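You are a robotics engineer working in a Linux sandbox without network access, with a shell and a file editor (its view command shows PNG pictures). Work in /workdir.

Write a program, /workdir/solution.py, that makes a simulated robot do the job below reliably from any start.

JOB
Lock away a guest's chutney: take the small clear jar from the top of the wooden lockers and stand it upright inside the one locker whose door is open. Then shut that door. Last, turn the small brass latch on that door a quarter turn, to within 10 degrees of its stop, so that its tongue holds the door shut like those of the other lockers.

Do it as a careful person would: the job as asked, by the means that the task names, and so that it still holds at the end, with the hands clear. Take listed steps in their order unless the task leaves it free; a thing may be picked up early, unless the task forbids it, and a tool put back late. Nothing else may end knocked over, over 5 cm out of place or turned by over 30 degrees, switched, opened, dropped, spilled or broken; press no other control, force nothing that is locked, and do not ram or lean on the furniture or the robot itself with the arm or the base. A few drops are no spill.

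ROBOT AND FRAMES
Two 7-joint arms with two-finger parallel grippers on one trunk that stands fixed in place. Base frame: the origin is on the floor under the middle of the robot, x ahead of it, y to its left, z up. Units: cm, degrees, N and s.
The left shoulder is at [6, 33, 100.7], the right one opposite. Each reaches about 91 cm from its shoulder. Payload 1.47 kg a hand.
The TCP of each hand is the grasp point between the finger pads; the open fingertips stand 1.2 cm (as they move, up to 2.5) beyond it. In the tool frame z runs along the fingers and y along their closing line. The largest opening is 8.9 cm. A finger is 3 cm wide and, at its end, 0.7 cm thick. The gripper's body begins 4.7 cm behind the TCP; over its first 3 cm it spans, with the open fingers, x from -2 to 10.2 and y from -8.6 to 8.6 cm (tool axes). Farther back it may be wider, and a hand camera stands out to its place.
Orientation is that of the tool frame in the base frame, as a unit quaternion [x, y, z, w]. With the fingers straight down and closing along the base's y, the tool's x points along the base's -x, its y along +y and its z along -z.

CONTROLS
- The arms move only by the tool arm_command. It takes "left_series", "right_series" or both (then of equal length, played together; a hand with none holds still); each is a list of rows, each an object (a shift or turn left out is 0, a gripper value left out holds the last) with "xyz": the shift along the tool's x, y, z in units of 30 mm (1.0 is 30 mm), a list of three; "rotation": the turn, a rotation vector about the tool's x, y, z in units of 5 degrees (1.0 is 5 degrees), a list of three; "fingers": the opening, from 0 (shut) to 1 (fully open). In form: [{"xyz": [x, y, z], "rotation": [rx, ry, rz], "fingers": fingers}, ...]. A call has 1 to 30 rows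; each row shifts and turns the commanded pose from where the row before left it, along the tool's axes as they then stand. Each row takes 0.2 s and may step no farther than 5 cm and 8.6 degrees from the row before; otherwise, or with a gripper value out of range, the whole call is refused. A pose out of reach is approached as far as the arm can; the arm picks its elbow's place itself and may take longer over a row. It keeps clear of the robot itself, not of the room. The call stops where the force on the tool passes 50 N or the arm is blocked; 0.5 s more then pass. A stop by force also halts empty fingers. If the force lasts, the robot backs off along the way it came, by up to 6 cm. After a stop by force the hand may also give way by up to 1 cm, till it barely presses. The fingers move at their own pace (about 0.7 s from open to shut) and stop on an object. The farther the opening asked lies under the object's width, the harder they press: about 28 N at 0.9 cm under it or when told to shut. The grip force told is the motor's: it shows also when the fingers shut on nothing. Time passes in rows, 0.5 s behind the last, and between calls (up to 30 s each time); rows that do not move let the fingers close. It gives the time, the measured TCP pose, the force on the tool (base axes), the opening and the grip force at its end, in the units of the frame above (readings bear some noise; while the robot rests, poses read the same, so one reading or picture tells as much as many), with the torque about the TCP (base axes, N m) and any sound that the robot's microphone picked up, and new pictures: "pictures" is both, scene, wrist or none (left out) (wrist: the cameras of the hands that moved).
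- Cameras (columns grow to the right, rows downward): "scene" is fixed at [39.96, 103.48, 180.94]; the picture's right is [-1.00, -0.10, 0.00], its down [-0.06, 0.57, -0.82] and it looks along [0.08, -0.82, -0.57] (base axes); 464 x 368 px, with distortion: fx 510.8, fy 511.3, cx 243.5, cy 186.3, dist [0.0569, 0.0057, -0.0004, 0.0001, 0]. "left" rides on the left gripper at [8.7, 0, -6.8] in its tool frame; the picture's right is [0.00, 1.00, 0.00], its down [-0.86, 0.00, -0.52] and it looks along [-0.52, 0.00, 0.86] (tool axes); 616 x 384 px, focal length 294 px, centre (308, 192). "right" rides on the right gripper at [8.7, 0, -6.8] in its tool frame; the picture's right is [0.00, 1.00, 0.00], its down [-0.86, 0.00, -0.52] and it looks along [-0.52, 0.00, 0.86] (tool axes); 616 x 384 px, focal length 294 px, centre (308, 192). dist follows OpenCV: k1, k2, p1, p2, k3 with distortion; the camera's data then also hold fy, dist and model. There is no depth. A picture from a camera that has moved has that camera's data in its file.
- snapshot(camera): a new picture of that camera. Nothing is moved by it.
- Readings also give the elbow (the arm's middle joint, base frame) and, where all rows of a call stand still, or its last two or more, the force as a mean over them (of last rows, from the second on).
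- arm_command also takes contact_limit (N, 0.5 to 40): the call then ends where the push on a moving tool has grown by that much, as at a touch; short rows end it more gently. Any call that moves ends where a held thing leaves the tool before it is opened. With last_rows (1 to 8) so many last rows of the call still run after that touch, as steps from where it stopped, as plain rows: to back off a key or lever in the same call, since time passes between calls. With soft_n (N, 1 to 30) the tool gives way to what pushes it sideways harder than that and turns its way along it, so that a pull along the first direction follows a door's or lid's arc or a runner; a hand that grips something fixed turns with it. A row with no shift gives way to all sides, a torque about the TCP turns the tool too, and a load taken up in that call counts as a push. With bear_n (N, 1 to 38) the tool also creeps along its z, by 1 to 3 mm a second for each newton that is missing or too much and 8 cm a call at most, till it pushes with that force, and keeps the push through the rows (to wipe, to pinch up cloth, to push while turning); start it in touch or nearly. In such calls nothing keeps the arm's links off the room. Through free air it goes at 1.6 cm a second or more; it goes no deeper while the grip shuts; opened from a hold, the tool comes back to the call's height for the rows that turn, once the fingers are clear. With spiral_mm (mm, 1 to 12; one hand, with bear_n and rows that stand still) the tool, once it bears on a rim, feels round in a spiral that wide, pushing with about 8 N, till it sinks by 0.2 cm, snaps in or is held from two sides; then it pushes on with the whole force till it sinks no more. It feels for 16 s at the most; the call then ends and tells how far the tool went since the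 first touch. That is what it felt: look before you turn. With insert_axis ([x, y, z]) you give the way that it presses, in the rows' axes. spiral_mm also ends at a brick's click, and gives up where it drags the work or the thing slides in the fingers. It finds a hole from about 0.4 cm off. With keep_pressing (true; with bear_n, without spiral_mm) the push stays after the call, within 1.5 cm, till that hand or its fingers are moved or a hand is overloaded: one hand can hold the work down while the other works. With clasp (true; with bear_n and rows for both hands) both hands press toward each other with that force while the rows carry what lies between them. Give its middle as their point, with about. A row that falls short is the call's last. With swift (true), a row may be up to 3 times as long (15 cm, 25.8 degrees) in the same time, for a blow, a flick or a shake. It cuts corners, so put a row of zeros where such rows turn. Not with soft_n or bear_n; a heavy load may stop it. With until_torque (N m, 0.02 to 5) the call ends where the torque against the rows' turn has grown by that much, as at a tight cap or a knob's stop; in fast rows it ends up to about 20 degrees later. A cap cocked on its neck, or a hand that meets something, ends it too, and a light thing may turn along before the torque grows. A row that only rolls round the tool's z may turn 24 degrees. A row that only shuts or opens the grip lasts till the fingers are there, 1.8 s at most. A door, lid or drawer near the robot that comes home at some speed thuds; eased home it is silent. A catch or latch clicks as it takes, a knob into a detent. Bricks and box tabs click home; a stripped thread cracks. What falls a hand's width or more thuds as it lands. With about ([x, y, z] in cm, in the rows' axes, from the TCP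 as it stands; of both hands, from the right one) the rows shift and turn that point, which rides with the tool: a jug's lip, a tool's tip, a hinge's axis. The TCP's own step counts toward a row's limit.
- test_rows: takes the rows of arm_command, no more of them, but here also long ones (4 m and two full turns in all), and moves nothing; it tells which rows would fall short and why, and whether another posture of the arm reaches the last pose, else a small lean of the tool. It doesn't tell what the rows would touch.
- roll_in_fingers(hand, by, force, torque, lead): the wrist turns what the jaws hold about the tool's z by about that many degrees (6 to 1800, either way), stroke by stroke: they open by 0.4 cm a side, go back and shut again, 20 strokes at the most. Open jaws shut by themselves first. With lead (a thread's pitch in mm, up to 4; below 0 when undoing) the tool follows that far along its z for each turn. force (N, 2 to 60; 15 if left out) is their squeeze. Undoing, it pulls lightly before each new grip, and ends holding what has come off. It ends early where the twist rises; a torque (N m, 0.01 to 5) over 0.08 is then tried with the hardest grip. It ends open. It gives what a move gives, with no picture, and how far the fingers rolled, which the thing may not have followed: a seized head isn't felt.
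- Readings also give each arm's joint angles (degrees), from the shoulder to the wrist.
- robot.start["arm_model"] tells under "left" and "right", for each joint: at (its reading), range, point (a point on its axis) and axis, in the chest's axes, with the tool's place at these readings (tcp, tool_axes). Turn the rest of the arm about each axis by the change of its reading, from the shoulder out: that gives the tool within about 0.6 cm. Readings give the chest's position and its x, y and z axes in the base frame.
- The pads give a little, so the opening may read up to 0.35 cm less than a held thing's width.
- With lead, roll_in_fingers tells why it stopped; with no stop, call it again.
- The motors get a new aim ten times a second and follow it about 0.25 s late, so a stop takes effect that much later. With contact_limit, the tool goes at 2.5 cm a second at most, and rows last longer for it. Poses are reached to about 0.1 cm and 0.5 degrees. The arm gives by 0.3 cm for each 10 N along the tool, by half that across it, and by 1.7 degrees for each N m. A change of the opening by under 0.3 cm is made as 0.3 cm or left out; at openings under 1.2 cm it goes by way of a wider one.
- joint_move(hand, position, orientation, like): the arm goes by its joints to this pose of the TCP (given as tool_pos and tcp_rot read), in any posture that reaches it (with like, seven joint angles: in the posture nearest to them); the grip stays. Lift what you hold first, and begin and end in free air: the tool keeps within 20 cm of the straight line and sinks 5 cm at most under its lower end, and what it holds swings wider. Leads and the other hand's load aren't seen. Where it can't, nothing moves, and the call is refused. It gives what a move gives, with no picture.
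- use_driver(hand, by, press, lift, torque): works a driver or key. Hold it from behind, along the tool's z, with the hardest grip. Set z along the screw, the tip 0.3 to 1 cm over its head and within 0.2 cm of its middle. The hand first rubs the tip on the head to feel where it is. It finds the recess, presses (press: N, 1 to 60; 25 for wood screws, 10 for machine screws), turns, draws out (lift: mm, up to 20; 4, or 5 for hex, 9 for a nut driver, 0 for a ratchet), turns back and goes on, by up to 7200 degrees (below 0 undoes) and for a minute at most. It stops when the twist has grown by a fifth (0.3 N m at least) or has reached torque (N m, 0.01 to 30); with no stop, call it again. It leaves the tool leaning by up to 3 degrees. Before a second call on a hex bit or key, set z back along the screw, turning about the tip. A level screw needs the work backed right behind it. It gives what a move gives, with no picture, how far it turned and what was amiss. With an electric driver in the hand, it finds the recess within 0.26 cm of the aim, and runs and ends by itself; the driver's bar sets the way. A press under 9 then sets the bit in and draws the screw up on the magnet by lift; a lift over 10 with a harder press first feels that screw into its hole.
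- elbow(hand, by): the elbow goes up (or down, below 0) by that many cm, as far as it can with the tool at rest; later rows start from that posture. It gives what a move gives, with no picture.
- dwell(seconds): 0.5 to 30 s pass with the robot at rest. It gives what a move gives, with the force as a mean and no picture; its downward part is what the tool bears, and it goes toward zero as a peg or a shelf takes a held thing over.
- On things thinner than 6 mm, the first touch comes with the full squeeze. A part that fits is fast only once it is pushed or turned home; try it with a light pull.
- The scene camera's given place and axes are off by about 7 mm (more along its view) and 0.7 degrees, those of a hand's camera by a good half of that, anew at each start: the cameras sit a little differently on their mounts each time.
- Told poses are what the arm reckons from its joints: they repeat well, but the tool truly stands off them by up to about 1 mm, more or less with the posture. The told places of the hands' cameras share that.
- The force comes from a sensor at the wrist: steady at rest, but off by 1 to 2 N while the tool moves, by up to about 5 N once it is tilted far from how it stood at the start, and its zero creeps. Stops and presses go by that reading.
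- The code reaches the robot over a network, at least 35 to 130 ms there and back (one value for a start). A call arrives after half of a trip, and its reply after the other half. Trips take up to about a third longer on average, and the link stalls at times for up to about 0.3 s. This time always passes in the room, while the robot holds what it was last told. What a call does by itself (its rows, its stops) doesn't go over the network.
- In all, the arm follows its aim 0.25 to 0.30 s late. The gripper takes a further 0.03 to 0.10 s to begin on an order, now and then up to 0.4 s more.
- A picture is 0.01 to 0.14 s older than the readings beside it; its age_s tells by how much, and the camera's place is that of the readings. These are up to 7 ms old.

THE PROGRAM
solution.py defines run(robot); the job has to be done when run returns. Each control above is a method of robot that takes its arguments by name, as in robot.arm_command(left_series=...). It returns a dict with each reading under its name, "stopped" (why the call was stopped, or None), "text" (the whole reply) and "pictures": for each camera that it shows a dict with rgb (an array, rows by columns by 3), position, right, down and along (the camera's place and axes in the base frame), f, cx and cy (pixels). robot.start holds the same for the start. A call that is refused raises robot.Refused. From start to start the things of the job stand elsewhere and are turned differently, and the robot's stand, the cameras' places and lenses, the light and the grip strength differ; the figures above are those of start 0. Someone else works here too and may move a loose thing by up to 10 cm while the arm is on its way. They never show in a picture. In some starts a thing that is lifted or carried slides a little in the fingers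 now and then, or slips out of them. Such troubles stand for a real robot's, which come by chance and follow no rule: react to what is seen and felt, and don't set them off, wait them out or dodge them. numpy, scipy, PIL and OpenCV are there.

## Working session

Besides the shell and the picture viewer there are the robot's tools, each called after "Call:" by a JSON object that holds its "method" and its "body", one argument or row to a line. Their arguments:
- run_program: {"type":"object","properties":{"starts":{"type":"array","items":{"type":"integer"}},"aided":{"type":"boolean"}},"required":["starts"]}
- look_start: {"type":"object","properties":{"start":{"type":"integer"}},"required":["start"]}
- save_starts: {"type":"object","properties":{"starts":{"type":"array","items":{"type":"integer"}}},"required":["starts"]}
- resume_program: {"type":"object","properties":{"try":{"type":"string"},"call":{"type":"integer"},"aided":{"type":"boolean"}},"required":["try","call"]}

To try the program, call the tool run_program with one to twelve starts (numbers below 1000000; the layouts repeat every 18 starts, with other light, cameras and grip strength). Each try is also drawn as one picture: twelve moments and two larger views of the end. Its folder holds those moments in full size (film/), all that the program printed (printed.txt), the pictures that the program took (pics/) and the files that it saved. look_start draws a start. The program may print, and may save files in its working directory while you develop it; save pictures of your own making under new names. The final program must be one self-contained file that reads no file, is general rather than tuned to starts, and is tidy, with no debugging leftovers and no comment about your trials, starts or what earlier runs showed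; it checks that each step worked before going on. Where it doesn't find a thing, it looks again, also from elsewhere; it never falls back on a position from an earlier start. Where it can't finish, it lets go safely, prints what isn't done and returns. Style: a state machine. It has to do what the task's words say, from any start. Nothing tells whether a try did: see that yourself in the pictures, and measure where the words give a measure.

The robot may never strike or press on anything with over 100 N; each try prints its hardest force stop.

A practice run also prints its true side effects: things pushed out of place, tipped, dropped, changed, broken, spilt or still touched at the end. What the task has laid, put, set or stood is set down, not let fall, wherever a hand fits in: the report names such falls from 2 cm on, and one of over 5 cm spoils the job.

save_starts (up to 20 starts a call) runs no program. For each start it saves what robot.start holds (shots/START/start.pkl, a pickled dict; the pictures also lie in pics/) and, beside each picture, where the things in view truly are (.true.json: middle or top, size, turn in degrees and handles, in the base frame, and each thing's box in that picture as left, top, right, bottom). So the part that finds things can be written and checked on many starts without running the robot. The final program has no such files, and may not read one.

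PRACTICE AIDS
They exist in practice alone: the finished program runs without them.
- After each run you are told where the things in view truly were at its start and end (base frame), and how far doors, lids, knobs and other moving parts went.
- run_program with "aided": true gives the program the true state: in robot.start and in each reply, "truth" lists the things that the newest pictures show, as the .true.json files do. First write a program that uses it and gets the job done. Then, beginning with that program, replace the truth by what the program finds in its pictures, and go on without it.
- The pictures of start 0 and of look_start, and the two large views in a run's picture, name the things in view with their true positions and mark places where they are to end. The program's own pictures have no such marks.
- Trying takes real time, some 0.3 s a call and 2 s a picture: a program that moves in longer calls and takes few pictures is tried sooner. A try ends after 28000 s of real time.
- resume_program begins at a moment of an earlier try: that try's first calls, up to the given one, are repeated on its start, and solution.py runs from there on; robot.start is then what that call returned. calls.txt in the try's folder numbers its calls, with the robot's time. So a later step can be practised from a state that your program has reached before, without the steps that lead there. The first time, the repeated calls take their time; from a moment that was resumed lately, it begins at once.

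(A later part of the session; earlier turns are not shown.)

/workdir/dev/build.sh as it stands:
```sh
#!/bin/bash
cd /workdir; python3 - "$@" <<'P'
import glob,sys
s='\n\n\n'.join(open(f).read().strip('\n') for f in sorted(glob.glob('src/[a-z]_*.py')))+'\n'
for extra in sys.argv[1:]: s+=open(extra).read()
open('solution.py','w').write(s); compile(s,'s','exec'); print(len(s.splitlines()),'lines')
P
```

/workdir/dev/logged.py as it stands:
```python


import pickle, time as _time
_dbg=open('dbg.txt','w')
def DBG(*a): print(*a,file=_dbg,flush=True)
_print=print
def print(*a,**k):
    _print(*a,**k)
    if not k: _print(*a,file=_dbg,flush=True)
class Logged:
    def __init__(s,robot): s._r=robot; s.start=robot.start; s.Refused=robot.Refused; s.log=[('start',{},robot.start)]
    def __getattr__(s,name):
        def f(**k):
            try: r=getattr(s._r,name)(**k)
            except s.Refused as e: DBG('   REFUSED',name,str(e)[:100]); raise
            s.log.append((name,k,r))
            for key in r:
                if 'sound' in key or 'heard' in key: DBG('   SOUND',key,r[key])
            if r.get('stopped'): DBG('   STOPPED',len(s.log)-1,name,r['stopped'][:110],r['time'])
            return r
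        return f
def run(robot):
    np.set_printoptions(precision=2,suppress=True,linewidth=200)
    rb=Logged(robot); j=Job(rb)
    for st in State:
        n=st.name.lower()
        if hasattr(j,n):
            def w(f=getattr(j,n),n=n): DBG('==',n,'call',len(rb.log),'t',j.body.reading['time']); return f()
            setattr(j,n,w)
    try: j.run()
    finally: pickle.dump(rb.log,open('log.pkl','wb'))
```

```bash
cd /workdir; cat src/d_vision.py src/d_wthings.py
```

```text
class View:
    """One picture as a pinhole camera sees it, with maps of the colours that matter."""

    def __init__(self, camera, picture, mounts, robot_balls, open_hand=None):
        self.camera, self.mounts, self.robot_balls = camera, mounts, robot_balls
        self.open_hand = open_hand      # the pose of the camera's own hand, if its fingers stand wide open
        self.told = np.array(picture["position"], float), np.array([picture[k] for k in ("right", "down", "along")], float).T
        self.focal = np.array([picture["f"], picture.get("fy", picture["f"])], float)
        self.centre = np.array([picture["cx"], picture["cy"]], float)
        rgb = picture["rgb"].astype(np.float32)
        if picture.get("dist") is not None:
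            lens = np.block([[np.diag(self.focal), self.centre[:, None]], [np.array([[0, 0, 1]])]])
            maps = cv2.initUndistortRectifyMap(lens, np.array(picture["dist"], float), None, lens, rgb.shape[1::-1], cv2.CV_32FC1)
            rgb = cv2.remap(rgb, *maps, cv2.INTER_LINEAR, borderMode=cv2.BORDER_REPLICATE)
        self.rgb = cv2.GaussianBlur(rgb, (0, 0), 0.8)
        self.size = np.array(rgb.shape[1::-1])
        r, g, b = np.moveaxis(self.rgb, -1, 0)
        self.wood = ramp((r - g - 0.6 * np.maximum(g - b, 0)) / (r + g + 10), 0.03, 0.13)
        hue = (g - b) / np.maximum(r - b + 4, 4)
        self.yellow = ramp(-np.abs(hue - 0.8), -0.46, -0.3) * ramp((r - b) / (r + 10), 0.25, 0.45)
        self.brass = ramp((g - b) / (r + 15), 0.15, 0.3)
        self.green = ramp((g - np.maximum(r, b)) / (g + 15), 0.06, 0.18)
        self.black = (1 - self.wood) * ramp(-g, -100, -70)

    def place(self):
        """The camera's position and axes, corrected for how it sits on its mount."""
        (position, axes), mount = self.told, self.mounts[self.camera]
        return position + axes @ mount[:3], axes @ Rotation.from_rotvec(mount[3:], degrees=True).as_matrix()

    def project(self, points):
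        position, axes = self.place()
        local = (points - position) @ axes
        return local[..., :2] / np.maximum(local[..., 2:], 1e-3) * self.focal + self.centre

    def rays(self, pixels):
        position, axes = self.place()
        x, y = np.moveaxis((pixels - self.centre) / self.focal, -1, 0)
        return position, unit(columns(x, y, 1) @ axes.T)

    def framed(self, pixels, margin=3):
        return ((pixels >= margin) & (pixels < self.size - margin)).all(-1)

    def robot_distance(self, pixels):
        """How far off the robot stands in the way at these pixels (infinite where it doesn't)."""
        origin, rays = self.rays(pixels)
        centres, radii = self.robot_balls
        offsets = centres - origin
        apart = np.linalg.norm(offsets, axis=1) > radii + 1.5
        ahead = rays @ offsets[apart].T
        hit = (ahead > 0) & ((offsets[apart] ** 2).sum(1) - ahead ** 2 < (radii[apart] + 0.3) ** 2)
        return np.min([np.where(hit, ahead, np.inf).min(-1), *(pierce(origin, rays, box) for box in TRUNK)], 0)

    def edges(self, pixels, normals, inside, reach):
        """Where, along each normal, the colour `inside` ends; and for which of them such an edge is there."""
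        steps = np.arange(-reach - 3, reach + 4)
        places = (pixels[:, None] + steps[:, None] * normals[:, None]).astype(np.float32)
        rgb, colour = (cv2.remap(image, places, None, cv2.INTER_LINEAR, borderMode=cv2.BORDER_REPLICATE) for image in (self.rgb, inside))
        slope = np.linalg.norm(rgb[:, 2:] - rgb[:, :-2], axis=2)[:, 1:-1]
        drop = (colour[:, :-6] - colour[:, 6:]).clip(0)
        rows = np.arange(len(pixels))
        best = 1 + np.argmax(slope[:, 1:-1] * drop * np.exp(-(steps[3:-3] / reach) ** 2), 1)
        before, peak, after = (slope[rows, best + k] for k in (-1, 0, 1))
        offset = steps[best + 2] + (after - before) / (2 * (2 * peak - before - after).clip(1e-3))
        found = (drop[rows, best - 1] > 0.5) & (peak >= np.maximum(before, after))
        return pixels + offset.clip(-reach, reach)[:, None] * normals, found


def ramp(values, low, high):
    return np.clip((values - low) / (high - low), 0, 1).astype(np.float32)


def soften(gaps, scale):
    """Misfits shrunk so that the stray ones count for little."""
    return np.sign(gaps) * scale * np.sqrt(np.log1p((gaps / scale) ** 2))


def pierce(origins, rays, box):
    """How far along each ray it enters a box (infinite if it misses)."""
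    near, far = 0, np.inf
    for k in range(3):
        pace = 1 / (rays[..., k] + 1e-9)
        a, b = (box[2 * k] - origins[..., k]) * pace, (box[2 * k + 1] - origins[..., k]) * pace
        near, far = np.maximum(near, np.minimum(a, b)), np.minimum(far, np.maximum(a, b))
    return np.where(near < far, near, np.inf)


def moved_box(box, y, z):
    return tuple(np.add(box, (0, 0, y, y, z, z)))


def furniture(lockers):
    """What is seen of the furniture, as (box, is it wood, is it on the open door)."""
    parts = [(box, True, False) for box in (CARCASS, KEY_CHEST, PLINTH)]
    for bay in range(3):
        for row in range(3):
            swings = bay == lockers.bay and row == 0
            y = 0 if swings else -BAY * bay
            parts += [(moved_box(DOOR, y, -ROW * row), True, swings), (moved_box(LABEL, y, -ROW * row), False, swings)]
    return parts


def cast(lockers, view, pixels):
    """Whether the furniture shows wood at these pixels, and how far off it is."""
    origin, rays = view.rays(pixels)
    origin, rays = lockers.from_base(origin), rays @ turn_z(lockers.yaw)
    swung = (origin - lockers.hinge) @ turn_z(-lockers.swing), rays @ turn_z(-lockers.swing)
    parts = furniture(lockers)
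    distances = np.array([pierce(*(swung if swings else (origin, rays)), box) for box, _, swings in parts])
    nearest = distances.min(0)
    return np.array([wood for _, wood, _ in parts])[distances.argmin(0)] & np.isfinite(nearest), nearest


def box_edges(box, spacing):
    """Points along a box's edges, and the edge's direction at each."""
    limits = np.reshape(box, (3, 2))
    points, directions = [], []
    for k, (low, high) in enumerate(limits):
        count = int(np.ceil((high - low) / spacing - 0.1))
        spans = list(limits)
        spans[k] = low + (np.arange(count) + 0.5) * (high - low) / max(count, 1)
        points.append(np.stack(np.meshgrid(*spans), -1).reshape(-1, 3))
        directions.append(np.tile(np.eye(3)[k], (len(points[-1]), 1)))
    return np.vstack(points), np.vstack(directions)


def rim(view, points, directions, covers):
    """Picks the points that lie on a thing's outline; gives their numbers, pixels and outward normals."""
    pixels = view.project(points)
    chosen = np.flatnonzero(view.framed(pixels))
    pixels = pixels[chosen]
    normals = unit(view.project(points[chosen] + 0.01 * directions[chosen]) - pixels + 1e-12)[:, ::-1] * [1, -1]
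    side = covers(pixels - 0.7 * normals).astype(int) - covers(pixels + 0.7 * normals)
    return chosen[side != 0], pixels[side != 0], (normals * side[:, None])[side != 0]


def placed(lockers, points, on_door):
    return lockers.to_base(np.where(on_door[:, None], lockers.on_door(points), points))


def wood_outline(lockers, view, reach):
    """The furniture's visible outline: its points, which are on the door, the normals, the edges seen, and which were."""
    pieces = [(*box_edges(box, 2.0 if wood else 0.9), swings) for box, wood, swings in furniture(lockers)]
    points, directions = (np.vstack([piece[k] for piece in pieces]) for k in (0, 1))
    on_door = np.concatenate([np.full(len(p), swings) for p, _, swings in pieces])
    spots = placed(lockers, points, on_door)
    chosen, pixels, normals = rim(view, spots, placed(lockers, points + directions, on_door) - spots,
                                  lambda pixels: cast(lockers, view, pixels)[0])
    distance = np.linalg.norm(spots[chosen] - view.place()[0], axis=1)
    open_view = np.minimum(cast(lockers, view, pixels)[1] + 0.5, view.robot_distance(pixels)) > distance
    chosen, pixels, normals = chosen[open_view], pixels[open_view], normals[open_view]
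    if not len(chosen):
        return points[chosen], on_door[chosen], normals, pixels, np.zeros(0, bool)
    return points[chosen], on_door[chosen], normals, *view.edges(pixels, normals, view.wood, reach)


def finger_outline(view, reach):
    """The outline of the open fingers' ends: its points, the normals, the edges seen, and which were."""
    tcp, axes = view.open_hand
    boxes = FINGER, (*FINGER[:2], -FINGER[3], -FINGER[2], *FINGER[4:])
    points, directions = (np.vstack(part) for part in zip(*(box_edges(box, 0.2) for box in boxes)))
    near_end = points[:, 2] > -1
    points, directions = points[near_end] @ axes.T + tcp, directions[near_end] @ axes.T

    def covers(pixels):
        origin, rays = view.rays(pixels)
        return np.isfinite([pierce((origin - tcp) @ axes, rays @ axes, box) for box in boxes]).any(0)

    chosen, pixels, normals = rim(view, points, directions, covers)
    return points[chosen], normals, *view.edges(pixels, normals, view.black, reach)


def guess_lockers(views, rng):
    """The lockers' rough place and open door: where the furniture's silhouette covers the wood best."""
    def samples(pitch):
        for view in views:
            pixels = np.mgrid[pitch // 2:view.size[0]:pitch, pitch // 2:view.size[1]:pitch].reshape(2, -1).T
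            pixels = pixels[np.isinf(view.robot_distance(pixels))]
            origin, rays = view.rays(pixels)
            yield origin, rays.astype(np.float32), 2.5 * view.wood[pixels[:, 1], pixels[:, 0]] - 1.5

    def score(guesses, sampled):
        x, y, yaw, bay, swing = guesses.T
        turn, swung, total = turn_z(yaw).astype(np.float32), turn_z(-swing).astype(np.float32), 0
        for origin, rays, worth in sampled:
            origins, rays = (origin - columns(x, y, 0)[:, None]).astype(np.float32) @ turn, rays @ turn
            distance = np.minimum(pierce(origins, rays, (0, *CARCASS[1:])), pierce(origins, rays, KEY_CHEST))
            if swing.any():
                hinges = columns(0, -BAY * bay, 0)[:, None].astype(np.float32)
                distance = np.minimum(distance, pierce((origins - hinges) @ swung, rays @ swung, DOOR))
            total = total + np.isfinite(distance) @ worth
        return total

    stands = np.mgrid[30:95:7, -60:135:7, :1].reshape(3, -1).T
    turns = [columns(*(stands @ turn_z(yaw).T)[:, :2].T, yaw, 0, 0) for yaw in range(-180, 180, 10)]
    sparse, dense = list(samples(26)), list(samples(14))
    best = np.vstack(turns)[np.argsort(-np.concatenate([score(guesses, sparse) for guesses in turns]))[:40]]
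    for spread in (1.0, 1.0, 0.6, 0.4, 0.25, 0.15):
        fresh = best[rng.integers(len(best), size=400)]
        shake = rng.normal(0, spread, fresh.shape) * [3, 3, 4, 0, 12]
        fresh[:, :2] = np.einsum("nab,nb->na", turn_z(shake[:, 2])[:, :2, :2], fresh[:, :2])
        fresh += shake
        anew = rng.random(len(fresh)) < (0.8 if spread == 1 else 0.2)
        fresh[anew, 3:] = columns(rng.integers(3, size=anew.sum()), rng.uniform(10, 120, anew.sum()))
        guesses = np.vstack([best, fresh])
        best = guesses[np.argsort(-score(guesses, dense))[:20]]
    x, y, yaw, bay, swing = best[0]
    return Lockers(x, y, yaw, int(bay), swing)


def fit_lockers(lockers, views, reaches):
    """Lay the outlines of furniture and fingers on the pictures' edges. Corrects the cameras' mounts too."""
    mounts = views[0].mounts
    play = np.concatenate([MOUNT_PLAY[camera == "scene"] for camera in mounts])

    def adopt(values):
        mounts.update(zip(list(mounts), values[4:].reshape(-1, 6)))
        return Lockers(*values[:3], lockers.bay, values[3])

    for reach in reaches:
        woodwork = [(view, *(part[found] for part in parts)) for view in views
                    for *parts, found in [wood_outline(lockers, view, reach)]]
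        fingers = [(view, *(part[found] for part in parts)) for view in views if view.open_hand
                   for *parts, found in [finger_outline(view, reach)]]

        def misfit(values):
            trial = adopt(values)
            outlines = [(view, placed(trial, points, on_door), *rest) for view, points, on_door, *rest in woodwork] + fingers
            gaps = np.concatenate([((view.project(points) - seen) * normals).sum(1) for view, points, normals, seen in outlines])
            return np.r_[soften(gaps, reach / 4) / 2, values[4:] / play]

        start = np.r_[lockers.x, lockers.y, lockers.yaw, lockers.swing, np.concatenate(list(mounts.values()))]
        lockers = adopt(least_squares(misfit, start, max_nfev=12).x)
    return lockers


def agreement(lockers, views):
    """The shares of the whole outline, and of the door's, that lie on edges of the pictures."""
    hits, door = [], []
    for view in views:
        points, on_door, normals, seen, found = wood_outline(lockers, view, 4)
        hits.append(found & (np.abs(((view.project(placed(lockers, points, on_door)) - seen) * normals).sum(1)) < 1.5))
        door.append(hits[-1][on_door])
    return tuple(part.sum() / max(len(part), least) for part, least in ((np.concatenate(hits), 300), (np.concatenate(door), 30)))
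def drum(radius, low, high):
    """Points round both ends of a cylinder along z."""
    angles = np.linspace(0, 2 * np.pi, 48, endpoint=False)
    return np.vstack([columns(radius * np.cos(angles), radius * np.sin(angles), z) for z in (low, high)])


def blobs(colour, count):
    """The middles of the thickest patches of a colour."""
    depth = cv2.distanceTransform(np.pad(colour > 0.5, 1).astype(np.uint8), cv2.DIST_L2, 5)[1:-1, 1:-1].copy()
    for _ in range(count):
        _, radius, _, middle = cv2.minMaxLoc(depth)
        if radius < 2.5:
            return
        yield np.array(middle, float)
        cv2.circle(depth, middle, int(2 * radius), 0, -1)


def on_plane(view, pixel, point, normal=UP):
    origin, ray = view.rays(pixel)
    return origin + ray * ((point - origin) @ normal) / (ray @ normal)


def fit_lid(view, foot, height_play):
    """Lay an upright jar's lid on a yellow patch. Gives the jar's foot and the share of the outline that fits."""
    lid = drum(LID_RADIUS, JAR_HEIGHT - LID_HEIGHT, JAR_HEIGHT)
    height = foot[2]
    for share in (0.6, 0.4, 0.2, 0.1, 0.05):
        pixels = view.project(foot + lid)
        radius = np.ptp(pixels, axis=0).max() / 2
        if not 4 < radius < 300:
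            return foot, 0.0
        ring = cv2.convexHull(pixels.astype(np.float32), returnPoints=False)[:, 0]
        pixels, reach = pixels[ring], max(3, int(share * radius))
        normals = unit(np.roll(pixels, -1, 0) - np.roll(pixels, 1, 0))[:, ::-1] * [1, -1]
        seen, found = view.edges(pixels, normals, view.yellow, reach)
        found &= view.framed(seen)

        def gaps(place):
            return ((view.project(place + lid[ring]) - seen) * normals).sum(1)[found]

        foot = least_squares(lambda place: np.r_[soften(gaps(place), reach / 4), (place[2] - height) / height_play], foot).x
    return foot, (np.abs(gaps(foot)) < 1 + 0.02 * radius).sum() / max(view.framed(pixels).sum(), 0.5 * len(ring))


def find_jar(lockers, views):
    """Where the jar stands upright on the lockers or in the open one, from the nearest good sight of it; or None."""
    sights = []
    for view in views:
        for middle, level in product(blobs(view.yellow, 6), (TOP_Z, SHELF_Z) if view.camera in HANDS else (TOP_Z,)):
            foot = on_plane(view, middle, UP * (level + JAR_HEIGHT - LID_HEIGHT / 2)) * [1, 1, 0] + UP * level
            if over_lockers(lockers, foot):
                foot, fit = fit_lid(view, foot, 0.1)
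                x, y, z = lockers.from_base(foot)
                if fit > 0.5 and abs(z - level) < 0.6 and (level == TOP_Z or abs(y - lockers.middle) < 12):
                    sights.append((np.linalg.norm(foot - view.place()[0]) / fit, x, y, level))
    return np.array(min(sights)[1:]) if sights else None


def over_lockers(lockers, point):
    x, y, _ = lockers.from_base(point)
    return -2 < x < WALL_X + 4 and CARCASS[2] - 4 < y < CARCASS[3] + 4


def match(view, solids, inside, outside, reach):
    """Shift the silhouette of some convex solids to where it holds most of `inside` and has least of `outside` round it.

    Gives the shift in pixels and its score, which is 1 at best.
    """
    outlines = [view.project(solid) for solid in solids]
    low, high = np.floor(np.vstack(outlines).min(0)).astype(int) - 7, np.ceil(np.vstack(outlines).max(0)).astype(int) + 7
    if (high - low).max() > 600:
        return np.zeros(2), 0.0
    shape = np.zeros((high - low)[::-1], np.uint8)
    for outline in outlines:
        cv2.fillConvexPoly(shape, cv2.convexHull(np.round((outline - low) * 16).astype(np.int32)), 1, shift=4)
    border = cv2.dilate(shape, np.ones((11, 11), np.uint8)) - shape
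    window = np.mgrid[low[0] - reach:high[0] + reach, low[1] - reach:high[1] + reach].T.astype(np.float32)
    distance = np.linalg.norm(np.vstack(solids).mean(0) - view.place()[0])
    unhidden = (view.robot_distance(window[::4, ::4]) > distance).astype(np.float32)
    visible = view.framed(window, 0) * cv2.resize(unhidden, window.shape[1::-1], interpolation=cv2.INTER_NEAREST)

    def mean(colour, mask):
        mask = mask.astype(np.float32)
        seen = cv2.matchTemplate(visible, mask, cv2.TM_CCORR)
        total = cv2.matchTemplate(visible * cv2.remap(colour, window.copy(), None, cv2.INTER_NEAREST), mask, cv2.TM_CCORR)
        return total / np.maximum(seen, 0.5 * mask.sum())

    _, score, _, place = cv2.minMaxLoc(mean(inside, shape) - mean(outside, border))
    return np.array(place, float) - reach, score


def find_tin(lockers, views):
    """Where the green tin stands on top of the lockers, from the nearest good sight of it; or None."""
    tin, sights = drum(TIN_RADIUS, -TIN_HEIGHT / 2, TIN_HEIGHT / 2), []
    for view in views:
        for pixel in blobs(cv2.dilate(view.green, np.ones((7, 7), np.uint8)), 2):
            middle, score = on_plane(view, pixel, UP * (TOP_Z + TIN_HEIGHT / 2)), 0.0
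            for reach in (5.0, 2.0, 1.0):
                distance = np.linalg.norm(middle - view.place()[0])
                if not over_lockers(lockers, middle) or distance < 12:
                    break
                shift, score = match(view, [middle + tin], 0.4 * view.green + 0.6 - 1.2 * view.wood, view.green,
                                     int(reach * view.focal[0] / distance) + 1)
                middle = on_plane(view, view.project(middle) + shift, middle)
            else:
                pixels = view.project(middle + tin)
                in_sight = (view.framed(pixels) & (view.robot_distance(pixels) > distance)).mean()
                if score > 0.5 and in_sight > 0.75 and match(view, [middle + tin], view.green, view.green, 0)[1] > 0.15:
                    sights.append((distance, *lockers.from_base(middle)[:2], TOP_Z))
    return np.array(min(sights)[1:]) if sights else None


def find_latch(lockers, view, pivot):
    """The latch near that pivot (Y, Z) on the shut door: its pivot, and how far it is turned from upright; or None."""
    corners = np.stack(np.meshgrid(*np.reshape(WING, (3, 2))), -1).reshape(-1, 3)
    rose = drum(ROSE_RADIUS, 0.0, 0.2)[:, ::-1]
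    place, sights = np.array([0.0, *pivot]), []
    reach = int(1.5 * view.focal[0] / np.linalg.norm(lockers.to_base(place) - view.place()[0]))
    for turned in range(-15, 111, 3):
        wing = Rotation.from_euler("x", -turned, degrees=True).apply(corners)
        shift, score = match(view, [lockers.to_base(place + solid) for solid in (wing, rose)], view.brass, view.brass, reach)
        sights.append((score, turned, *shift))
    score, turned, *shift = max(sights)
    middle = lockers.to_base(place - [0.5, 0, 0])
    found = lockers.from_base(on_plane(view, view.project(middle) + shift, middle, turn_z(lockers.yaw)[:, 0]))
    return (found[1:], turned) if score > 0.55 else None
```

```bash
cd /workdir; cat src/e_body.py
```

```text
class Body:
    """The robot's controls, with its latest readings."""

    def __init__(self, robot):
        self.robot, self.reading = robot, robot.start
        self.arms = {hand: Arm(robot.start, hand) for hand in HANDS}
        self.mounts = {camera: np.zeros(6) for camera in CAMERAS}

    def call(self, control, **arguments):
        self.reading = getattr(self.robot, control)(**arguments)
        return self.reading

    def joints(self, hand):
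        return np.array(self.reading[f"{hand}_joint angles"], float)

    def pose(self, hand):
        return np.array(self.reading[f"{hand}_tool_pos"], float), Rotation.from_quat(self.reading[f"{hand}_tcp_rot"]).as_matrix()

    def opening(self, hand):
        return float(self.reading[f"{hand}_opening"])

    def shape(self, hand, q=None):
        """Centres and radii of the balls that cover an arm."""
        q = self.joints(hand) if q is None else q
        centres, radii = self.arms[hand].balls(q[None], np.vstack([PALM, finger_balls(self.opening(hand))]))
        return centres[0], radii

    def view(self, camera, picture=None):
        """A new picture from a camera, or the one given, with the robot as it now stands."""
        picture = picture or self.robot.snapshot(camera=camera)["pictures"][camera]
        balls = [np.concatenate(part) for part in zip(*(self.shape(hand) for hand in HANDS))]
        wide_open = camera in HANDS and self.opening(camera) > WIDEST - 0.1
        return View(camera, picture, self.mounts, balls, self.pose(camera) if wide_open else None)

    def feel(self, hand):
        """The force on the resting tool."""
        reply = self.call("dwell", seconds=0.5)
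        return np.array(reply.get(f"{hand}_mean force", reply[f"{hand}_contact_force"]), float)

    def grip(self, hand, opening):
        self.call("arm_command", **{f"{hand}_series": [{"fingers": min(1.0, opening / WIDEST)}] + [{}] * 3})

    def holds(self, hand, least):
        """Whether something that wide is between the fingers. A grip that has gone slack is shut anew."""
        if self.opening(hand) > least and self.reading[f"{hand}_grasp_force"] < 8:
            self.grip(hand, 0)
        return self.opening(hand) > least

    def slide(self, hand, positions, axes, step=2.0, **options):
        """Move the tool in straight lines through poses. Gives why it was stopped, or None."""
        at, facing = self.pose(hand)
        rows = []
        for position, new in zip(np.reshape(positions, (-1, 3)), np.reshape(axes, (-1, 3, 3))):
            turn = Rotation.from_matrix(facing.T @ new).as_rotvec()
            count = max(1, int(np.ceil(max(np.linalg.norm(position - at) / step, np.degrees(np.linalg.norm(turn)) / min(2.5 * step, 8)))))
            for k in range(count):
                now = facing @ Rotation.from_rotvec(turn * k / count).as_matrix()
                rows.append({"xyz": ((position - at) @ now / count / 3).tolist(), "rotation": (np.degrees(turn) / count / 5).tolist()})
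            at, facing = position, new
        for k in range(0, len(rows), 30):
            stopped = self.call("arm_command", **{f"{hand}_series": rows[k:k + 30]}, **options)["stopped"]
            if stopped:
                return stopped
        return None

    def move(self, hand, positions, axes, step=2.0):
        """Slide through free air, and check that the tool got there."""
        stopped = self.slide(hand, positions, axes, step)
        missed = np.linalg.norm(self.pose(hand)[0] - np.reshape(positions, (-1, 3))[-1])
        if stopped or missed > 1.0:
            raise Setback(f"the {hand} hand ended {missed:.1f} cm short ({stopped or 'out of reach'})")

    def travel(self, hand, postures):
        """Follow a route in joint moves so short that the arm keeps to it. Gives whether it did."""
        arm = self.arms[hand]
        for a, b in zip(postures, postures[1:]):
            run = np.linalg.norm(np.diff(arm.tool(np.linspace(a, b, 9))[0], axis=0), axis=1).sum()
            for q in line(a, b, 1 + int(max(np.abs(b - a).max() / 28, run / 15))):
                position, axes = (part[0] for part in arm.tool(q[None]))
                try:
                    stopped = self.call("joint_move", hand=hand, position=position.tolist(), like=q.tolist(),
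                                        orientation=Rotation.from_matrix(axes).as_quat().tolist())["stopped"]
                except self.robot.Refused:
                    stopped = self.slide(hand, *arm.tool(line(self.joints(hand), q, 4)), step=3.0)
                if stopped:
                    raise Setback(f"the {hand} arm was {stopped}")
                if np.abs(self.joints(hand) - q).max() > 20:
                    return False
        return True
```

```bash
cd /workdir; sed -n 88,135p src/b_planning.py; dev/build.sh dev/logged.py; ls runs | tail -30
```

```text
    clearance: float


def line(a, b, steps):
    """Evenly spaced poses after a, up to b."""
    a, b = np.broadcast_arrays(a, b)
    return a[..., None, :] + np.linspace(0, 1, steps + 1)[1:, None] * (b - a)[..., None, :]


def rehearse(arm, q, legs):
    """Run postures along their legs. Gives each one's least clearance and its cost (infinite if it fails)."""
    q, count = q.copy(), len(q)
    alive, least, cost = np.arange(count), np.full(count, np.inf), np.zeros(count)
    worst, steps = np.zeros(count), sum(leg.poses.shape[1] for leg in legs)
    for leg in legs:
        for k in range(leg.poses.shape[1]):
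            if not len(alive):
                return least, np.full(count, np.inf)
            new, missed = arm.reach(q[alive], *leg.space.lockers.tool_pose(leg.poses[alive, k]), rounds=3)
            jump = np.abs(new - q[alive]).max(1)
            spare = np.minimum(new - arm.range[:, 0], arm.range[:, 1] - new).min(1)
            gap = leg.space.clearance(arm, new, None if leg.swings is None else leg.swings[k], alive) + leg.slack
            strain = (np.maximum(0, 20 - spare) / 5) ** 2 + (np.maximum(0, jump - 12) / 4) ** 2
            strain += (np.maximum(0, 50 - new[:, 3]) / 6) ** 2 + np.maximum(0, 5 - gap) ** 2
            q[alive], least[alive] = new, np.minimum(least[alive], gap)
            cost[alive] += strain / steps
            worst[alive] = np.maximum(worst[alive], strain)
            alive = alive[(missed < 0.1) & (jump < 35) & (spare > 3) & (gap > -1.0)]
    total = np.full(count, np.inf)
    total[alive] = (cost + 0.5 * worst)[alive]
    return least, total


def search(arm, q_now, space, task, rng, need, count=900):
    """Sample choices and postures, then refine the best. Gives the plans with enough clearance, best first."""
    low, high = np.array(task.bounds, float).T
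    choices, q, cost, least = np.zeros((0, len(low))), np.zeros((0, 7)), np.zeros(0), np.zeros(0)
    for spread in (None, None, 0.2, 0.1, 0.05):
        if spread is None or not len(cost):
            fresh = rng.uniform(low, high, (count, len(low)))
            seeds = rng.uniform([-150, -60, -150, 40, -150, -70, -150], [150, 90, 150, 150, 150, 150, 150], (count, 7))
            seeds[::5] = q_now + rng.normal(0, 15, seeds[::5].shape)
        else:
            parents = rng.integers(min(len(cost), 25), size=count // 3)
            fresh = np.clip(choices[parents] + rng.normal(0, spread, (len(parents), len(low))) * (high - low), low, high)
            seeds = q[parents] + rng.normal(0, 120 * spread, (len(parents), 7))
        first = task.legs(space, fresh)[0]
        seeds, missed = arm.reach(seeds, *first.space.lockers.tool_pose(first.poses[:, 0]), rounds=22)
1482 lines
002_start12
003_start1
004_start1
005_start1
006_start1
007_start1
010_start0
010_start2
010_start4
010_start9
011_start12
011_start14
011_start15
011_start17
011_start2
011_start8
012_start14
013_start1
013_start12
013_start14
013_start16
013_start17
013_start3
013_start6
013_start7
```

Call:
{"method": "run_program", "body": {
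  "starts": [17,5,10,11,13,12],
  "aided": true
}}

```text
start 17: the program ran to its end; ended at 201 s after 144 calls; force stops 0; side effects: none; picture: runs/014_start17/film.png
truly, at the start (base frame, cm): chutney jar middle [81.2, 10.8, 110.5], turned 124.0 degrees; room one locker top [71.8, 3.0, 73.6], turned 0.0 degrees; room one locker door middle [42.5, 15.7, 88.8], turned to 85.0 degrees (shut 0.0, open 95.0); room one locker latch middle [30.5, 15.3, 92.3], turned to 90.0 degrees (shut 0.0, open 90.0); jackfruit tin middle [71.8, 15.4, 111.1], turned 0.0 degrees; room two locker door middle [58.2, -26.8, 88.8], turned to 0.0 degrees (shut 0.0, open 95.0); room five drawer middle [74.1, -35.7, 123.0], slid to 0.0 (shut 0.0, open 8.9); room three drawer middle [74.1, -35.7, 131.7], slid to 0.0 (shut 0.0, open 8.9); room seven drawer middle [74.1, -35.7, 114.3], slid to 0.0 (shut 0.0, open 8.9)
truly, at the end (base frame, cm): room one locker door middle [58.2, 3.2, 88.8], turned to 0.0 degrees (shut 0.0, open 95.0); room one locker latch middle [57.6, -9.1, 92.6], turned to -0.0 degrees (shut 0.0, open 90.0)
truly, parts that move: room one locker door turns from 0 (shut) to 95 (open) degrees: 85 at the start, -0 to 85 on the way, 0 at the end; room one locker latch turns from 0 (shut) to 90 (open) degrees: 90 at the start, 0 to 90 on the way, -0 at the end; room two locker door turns from 0 (shut) to 95 (open) degrees: 0 at the start, 0 to 0 on the way, 0 at the end; room five drawer slides from 0 (shut) to 89 (open) mm: 0 at the start, 0 to 0 on the way, 0 at the end; room three drawer slides from 0 (shut) to 89 (open) mm: 0 at the start, 0 to 0 on the way, 0 at the end; room seven drawer slides from 0 (shut) to 89 (open) mm: 0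 at the start, 0 to 0 on the way, 0 at the end; room one drawer slides from 0 (shut) to 89 (open) mm: 0 at the start, 0 to 0 on the way, 0 at the end; room two locker latch turns from 0 (shut) to 90 (open) degrees: 0 at the start, 0 to 0 on the way, 0 at the end
Lockers at (57.2, 17.9), turned -0.2; door 1 is open by 85.
Jar upright at [23.8 -7. ] on the lockers.
Jar upright at [ 11.4 -22.1] on the lockers.
Setback in trying to take the jar: it is 5.1 cm from where it was.
Jar upright at [ 11.7 -31.4] on the lockers.
Jar upright at [ 13.1 -13.4] in the locker.
Done: the jar is locked away.

start 5: the program ran to its end; ended at 158 s after 103 calls; force stops 0; side effects: none; picture: runs/014_start5/film.png
truly, at the start (base frame, cm): chutney jar middle [67.7, -22.6, 110.5], turned -53.0 degrees; room one locker top [74.1, -20.3, 73.6], turned -45.0 degrees; room one locker door middle [62.4, 9.4, 88.8], turned to 85.0 degrees (shut 0.0, open 95.0); room one locker latch middle [53.6, 17.5, 92.3], turned to 90.0 degrees (shut 0.0, open 90.0); room six drawer middle [34.1, -63.6, 123.0], slid to 0.0 (shut 0.0, open 8.9); room four drawer middle [34.1, -63.6, 131.7], slid to -0.0 (shut 0.0, open 8.9); room eight drawer middle [34.1, -63.6, 114.3], slid to 0.0 (shut 0.0, open 8.9); room eight key middle [36.1, -65.6, 113.4], turned -135.0 degrees; room five drawer middle [48.4, -49.3, 123.0], slid to 0.0 (shut 0.0, open 8.9); room three drawer middle [48.4, -49.3, 131.7], slid to 0.0 (shut 0.0, open 8.9); room seven drawer middle [48.4, -49.3, 114.3], slid to 0.0 (shut 0.0, open 8.9); room one drawer middle [48.4, -49.3, 140.4], slid to 0.0 (shut 0.0, open 8.9); room seven key middle [50.4, -51.3, 113.4], turned -135.0 degrees; room three locker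 latch middle [13.1, -61.3, 92.6], turned to 0.0 degrees (shut 0.0, open 90.0); room two locker latch middle [34.3, -40.0, 92.6], turned to 0.0 degrees (shut 0.0, open 90.0); room three locker door middle [22.2, -53.0, 88.8], turned to 0.0 degrees (shut 0.0, open 95.0)
truly, at the end (base frame, cm): chutney jar middle [72.9, -19.9, 78.5], turned -70.0 degrees; room one locker top [74.1, -20.3, 73.6], turned -45.0 degrees; room one locker door middle [64.6, -10.6, 88.8], turned to 0.0 degrees (shut 0.0, open 95.0); room one locker latch middle [55.5, -18.8, 92.6], turned to 0.0 degrees (shut 0.0, open 90.0); room four drawer middle [34.1, -63.6, 131.7], slid to -0.0 (shut 0.0, open 8.9); room six drawer middle [34.1, -63.6, 123.0], slid to 0.0 (shut 0.0, open 8.9); room three drawer middle [48.4, -49.3, 131.7], slid to 0.0 (shut 0.0, open 8.9); room one drawer middle [48.4, -49.3, 140.4], slid to 0.0 (shut 0.0, open 8.9); room five drawer middle [48.4, -49.3, 123.0], slid to 0.0 (shut 0.0, open 8.9); room eight drawer middle [34.1, -63.6, 114.3], slid to 0.0 (shut 0.0, open 8.9); room seven drawer middle [48.4, -49.3, 114.3], slid to 0.0 (shut 0.0, open 8.9); room two locker latch middle [34.3, -40.0, 92.6], turned to 0.0 degrees (shut 0.0, open 90.0)
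truly, parts that move: room one locker door turns from 0 (shut) to 95 (open) degrees: 85 at the start, -0 to 85 on the way, 0 at the end; room one locker latch turns from 0 (shut) to 90 (open) degrees: 90 at the start, 0 to 90 on the way, 0 at the end; room six drawer slides from 0 (shut) to 89 (open) mm: 0 at the start, 0 to 0 on the way, 0 at the end; room four drawer slides from 0 (shut) to 89 (open) mm: -0 at the start, -0 to -0 on the way, -0 at the end; room eight drawer slides from 0 (shut) to 89 (open) mm: 0 at the start, 0 to 0 on the way, 0 at the end; room five drawer slides from 0 (shut) to 89 (open) mm: 0 at the start, 0 to 0 on the way, 0 at the end; room three drawer slides from 0 (shut) to 89 (open) mm: 0 at the start, 0 to 0 on the way, 0 at the end; room seven drawer slides from 0 (shut) to 89 (open) mm: 0 at the start, 0 to 0 on the way, 0 at the end
Lockers at (74.5, 0.7), turned -45.0; door 1 is open by 85.
Jar upright at [ 11.6 -21.2] on the lockers.
Jar upright at [ 13.5 -15.4] in the locker.
Done: the jar is locked away.

start 10: the program ran to its end; ended at 150 s after 99 calls; force stops 0; side effects: none; picture: runs/014_start10/film.png
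truly, at the start (base frame, cm): chutney jar middle [77.2, -4.8, 110.5], turned -176.0 degrees; room one locker top [71.8, 3.0, 73.6], turned 0.0 degrees; room one locker door middle [42.5, 15.7, 88.8], turned to 85.0 degrees (shut 0.0, open 95.0); room one locker latch middle [30.5, 15.3, 92.3], turned to 90.0 degrees (shut 0.0, open 90.0); jackfruit tin middle [71.8, 11.6, 111.1], turned 0.0 degrees
truly, at the end (base frame, cm): room one locker door middle [58.2, 3.2, 88.8], turned to 0.0 degrees (shut 0.0, open 95.0); room one locker latch middle [57.6, -9.1, 92.6], turned to -0.0 degrees (shut 0.0, open 90.0)
truly, parts that move: room one locker door turns from 0 (shut) to 95 (open) degrees: 85 at the start, -0 to 85 on the way, 0 at the end; room one locker latch turns from 0 (shut) to 90 (open) degrees: 90 at the start, 0 to 90 on the way, -0 at the end; room three drawer slides from 0 (shut) to 89 (open) mm: 0 at the start, 0 to 0 on the way, 0 at the end; room five drawer slides from 0 (shut) to 89 (open) mm: 0 at the start, 0 to 0 on the way, 0 at the end; room one drawer slides from 0 (shut) to 89 (open) mm: 0 at the start, 0 to 0 on the way, 0 at the end; room seven drawer slides from 0 (shut) to 89 (open) mm: 0 at the start, 0 to 0 on the way, 0 at the end; room four drawer slides from 0 (shut) to 89 (open) mm: 0 at the start, 0 to 0 on the way, 0 at the end; room six drawer slides from 0 (shut) to 89 (open) mm: 0 at the start, 0 to 0 on the way, 0 at the end
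Lockers at (57.2, 18.1), turned 0.0; door 1 is open by 85.
Jar upright at [ 20.  -22.9] on the lockers.
Jar upright at [ 12.5 -12.7] in the locker.
Done: the jar is locked away.

start 11: the program ran to its end; ended at 205 s after 131 calls; force stops 0; side effects: none; picture: runs/014_start11/film.png
truly, at the start (base frame, cm): chutney jar middle [54.6, -29.5, 110.5], turned -4.0 degrees; room one locker top [74.1, -20.3, 73.6], turned -45.0 degrees; room one locker door middle [62.4, 9.4, 88.8], turned to 85.0 degrees (shut 0.0, open 95.0); room one locker latch middle [53.6, 17.5, 92.3], turned to 90.0 degrees (shut 0.0, open 90.0); room four drawer middle [34.1, -63.6, 131.7], slid to 0.0 (shut 0.0, open 8.9); room six drawer middle [34.1, -63.6, 123.0], slid to 0.0 (shut 0.0, open 8.9); room two drawer middle [34.1, -63.6, 140.4], slid to 0.0 (shut 0.0, open 8.9); room eight drawer middle [34.1, -63.6, 114.3], slid to 0.0 (shut 0.0, open 8.9); room three drawer middle [48.4, -49.3, 131.7], slid to 0.0 (shut 0.0, open 8.9); room five drawer middle [48.4, -49.3, 123.0], slid to 0.0 (shut 0.0, open 8.9); room one drawer middle [48.4, -49.3, 140.4], slid to 0.0 (shut 0.0, open 8.9); room seven drawer middle [48.4, -49.3, 114.3], slid to 0.0 (shut 0.0, open 8.9); room seven key middle [50.4, -51.3, 113.4], turned -135.0 degrees; room three locker latch middle [13.1, -61.3, 92.6], turned to 0.0 degrees (shut 0.0, open 90.0); room two locker latch middle [34.3, -40.0, 92.6], turned to 0.0 degrees (shut 0.0, open 90.0); room three locker door middle [22.2, -53.0, 88.8], turned to 0.0 degrees (shut 0.0, open 95.0)
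truly, at the end (base frame, cm): chutney jar middle [73.5, -20.3, 78.5], turned 28.0 degrees; room one locker top [74.1, -20.3, 73.6], turned -45.0 degrees; room one locker door middle [64.6, -10.6, 88.8], turned to -0.0 degrees (shut 0.0, open 95.0); room one locker latch middle [55.5, -18.8, 92.6], turned to 0.0 degrees (shut 0.0, open 90.0); room four drawer middle [34.1, -63.6, 131.7], slid to 0.0 (shut 0.0, open 8.9); room two drawer middle [34.1, -63.6, 140.4], slid to 0.0 (shut 0.0, open 8.9); room six drawer middle [34.1, -63.6, 123.0], slid to 0.0 (shut 0.0, open 8.9); room three drawer middle [48.4, -49.3, 131.7], slid to 0.0 (shut 0.0, open 8.9); room one drawer middle [48.4, -49.3, 140.4], slid to 0.0 (shut 0.0, open 8.9); room five drawer middle [48.4, -49.3, 123.0], slid to 0.0 (shut 0.0, open 8.9); room eight drawer middle [34.1, -63.6, 114.3], slid to 0.0 (shut 0.0, open 8.9); room seven drawer middle [48.4, -49.3, 114.3], slid to 0.0 (shut 0.0, open 8.9); room two locker latch middle [34.3, -40.0, 92.6], turned to 0.0 degrees (shut 0.0, open 90.0)
truly, parts that move: room one locker door turns from 0 (shut) to 95 (open) degrees: 85 at the start, -0 to 85 on the way, -0 at the end; room one locker latch turns from 0 (shut) to 90 (open) degrees: 90 at the start, 0 to 90 on the way, 0 at the end; room four drawer slides from 0 (shut) to 89 (open) mm: 0 at the start, 0 to 0 on the way, 0 at the end; room six drawer slides from 0 (shut) to 89 (open) mm: 0 at the start, 0 to 0 on the way, 0 at the end; room two drawer slides from 0 (shut) to 89 (open) mm: 0 at the start, 0 to 0 on the way, 0 at the end; room eight drawer slides from 0 (shut) to 89 (open) mm: 0 at the start, 0 to 0 on the way, 0 at the end; room three drawer slides from 0 (shut) to 89 (open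) mm: 0 at the start, 0 to 0 on the way, 0 at the end; room five drawer slides from 0 (shut) to 89 (open) mm: 0 at the start, 0 to 0 on the way, 0 at the end
Lockers at (74.5, 0.5), turned -44.7; door 1 is open by 85.
Jar upright at [  7.4 -35.5] on the lockers.
Jar upright at [ 14.1 -15.6] in the locker.
Setback in trying to turn the latch: the fingers shut to 2.1 cm.
Done: the jar is locked away.

start 13: the program ran to its end; ended at 185 s after 126 calls; force stops 0; side effects: none; picture: runs/014_start13/film.png
truly, at the start (base frame, cm): chutney jar middle [71.6, -8.7, 110.5], turned -166.0 degrees; room one locker top [71.8, 3.0, 73.6], turned 0.0 degrees; room one locker door middle [42.5, 15.7, 88.8], turned to 85.0 degrees (shut 0.0, open 95.0); room one locker latch middle [30.5, 15.3, 92.3], turned to 90.0 degrees (shut 0.0, open 90.0); jackfruit tin middle [71.8, 3.9, 111.1], turned 0.0 degrees; room two locker door middle [58.2, -26.8, 88.8], turned to 0.0 degrees (shut 0.0, open 95.0); room five drawer middle [74.1, -35.7, 123.0], slid to 0.0 (shut 0.0, open 8.9); room three drawer middle [74.1, -35.7, 131.7], slid to 0.0 (shut 0.0, open 8.9); room seven drawer middle [74.1, -35.7, 114.3], slid to 0.0 (shut 0.0, open 8.9)
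truly, at the end (base frame, cm): room one locker door middle [58.2, 3.2, 88.8], turned to 0.0 degrees (shut 0.0, open 95.0); room one locker latch middle [57.6, -9.1, 92.6], turned to -0.0 degrees (shut 0.0, open 90.0)
truly, parts that move: room one locker door turns from 0 (shut) to 95 (open) degrees: 85 at the start, -0 to 85 on the way, 0 at the end; room one locker latch turns from 0 (shut) to 90 (open) degrees: 90 at the start, -0 to 90 on the way, -0 at the end; room two locker door turns from 0 (shut) to 95 (open) degrees: 0 at the start, 0 to 0 on the way, 0 at the end; room five drawer slides from 0 (shut) to 89 (open) mm: 0 at the start, 0 to 0 on the way, 0 at the end; room three drawer slides from 0 (shut) to 89 (open) mm: 0 at the start, 0 to 0 on the way, 0 at the end; room seven drawer slides from 0 (shut) to 89 (open) mm: 0 at the start, 0 to 0 on the way, 0 at the end; room one drawer slides from 0 (shut) to 89 (open) mm: 0 at the start, 0 to 0 on the way, 0 at the end; room two locker latch turns from 0 (shut) to 90 (open) degrees: 0 at the start, 0 to 0 on the way, 0 at the end
Lockers at (57.2, 17.9), turned -0.0; door 1 is open by 85.
Jar upright at [ 14.5 -26.9] on the lockers.
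Jar upright at [ 15.3 -14.9] in the locker.
Setback in trying to turn the latch: the way on isn't clear.
Done: the jar is locked away.

start 12: the program ran to its end; ended at 205 s after 144 calls; force stops 0; side effects: none; picture: runs/014_start12/film.png
truly, at the start (base frame, cm): chutney jar middle [19.8, -78.6, 110.5], turned 71.0 degrees; room one locker door middle [50.7, -42.5, 88.8], turned to 85.0 degrees (shut 0.0, open 95.0); room one locker latch middle [50.3, -30.5, 92.3], turned to 90.0 degrees (shut 0.0, open 90.0); room five drawer middle [-0.7, -74.1, 123.0], slid to 0.0 (shut 0.0, open 8.9); room three drawer middle [-0.7, -74.1, 131.7], slid to 0.0 (shut 0.0, open 8.9); jackfruit tin middle [30.4, -71.8, 111.1], turned -90.0 degrees; room seven drawer middle [-0.7, -74.1, 114.3], slid to 0.0 (shut 0.0, open 8.9); room one drawer middle [-0.7, -74.1, 140.4], slid to 0.0 (shut 0.0, open 8.9); room two locker door middle [8.2, -58.2, 88.8], turned to 0.0 degrees (shut 0.0, open 95.0); room six drawer middle [-20.9, -74.1, 123.0], slid to 0.0 (shut 0.0, open 8.9); room four drawer middle [-20.9, -74.1, 131.7], slid to 0.0 (shut 0.0, open 8.9); room eight drawer middle [-20.9, -74.1, 114.3], slid to 0.0 (shut 0.0, open 8.9); room two drawer middle [-20.9, -74.1, 140.4], slid to 0.0 (shut 0.0, open 8.9)
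truly, at the end (base frame, cm): room one locker door middle [38.2, -58.2, 88.8], turned to 0.0 degrees (shut 0.0, open 95.0); room one locker latch middle [25.9, -57.6, 92.6], turned to 0.0 degrees (shut 0.0, open 90.0)
truly, parts that move: room one locker door turns from 0 (shut) to 95 (open) degrees: 85 at the start, -0 to 85 on the way, 0 at the end; room one locker latch turns from 0 (shut) to 90 (open) degrees: 90 at the start, 0 to 90 on the way, 0 at the end; room five drawer slides from 0 (shut) to 89 (open) mm: 0 at the start, 0 to 0 on the way, 0 at the end; room three drawer slides from 0 (shut) to 89 (open) mm: 0 at the start, 0 to 0 on the way, 0 at the end; room seven drawer slides from 0 (shut) to 89 (open) mm: 0 at the start, 0 to 0 on the way, 0 at the end; room one drawer slides from 0 (shut) to 89 (open) mm: 0 at the start, 0 to 0 on the way, 0 at the end; room two locker door turns from 0 (shut) to 95 (open) degrees: 0 at the start, 0 to 0 on the way, 0 at the end; room six drawer slides from 0 (shut) to 89 (open) mm: 0 at the start, 0 to 0 on the way, 0 at the end
Lockers at (53.0, -57.2), turned -90.1; door 1 is open by 85.
Jar upright at [ 21.6 -33. ] on the lockers.
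Setback in trying to take the jar: it is 5.9 cm from where it was.
Jar upright at [ 17.  -37.1] on the lockers.
Jar upright at [ 10.1 -34.8] on the lockers.
Jar upright at [ 11.7 -13.5] in the locker.
Done: the jar is locked away.
```

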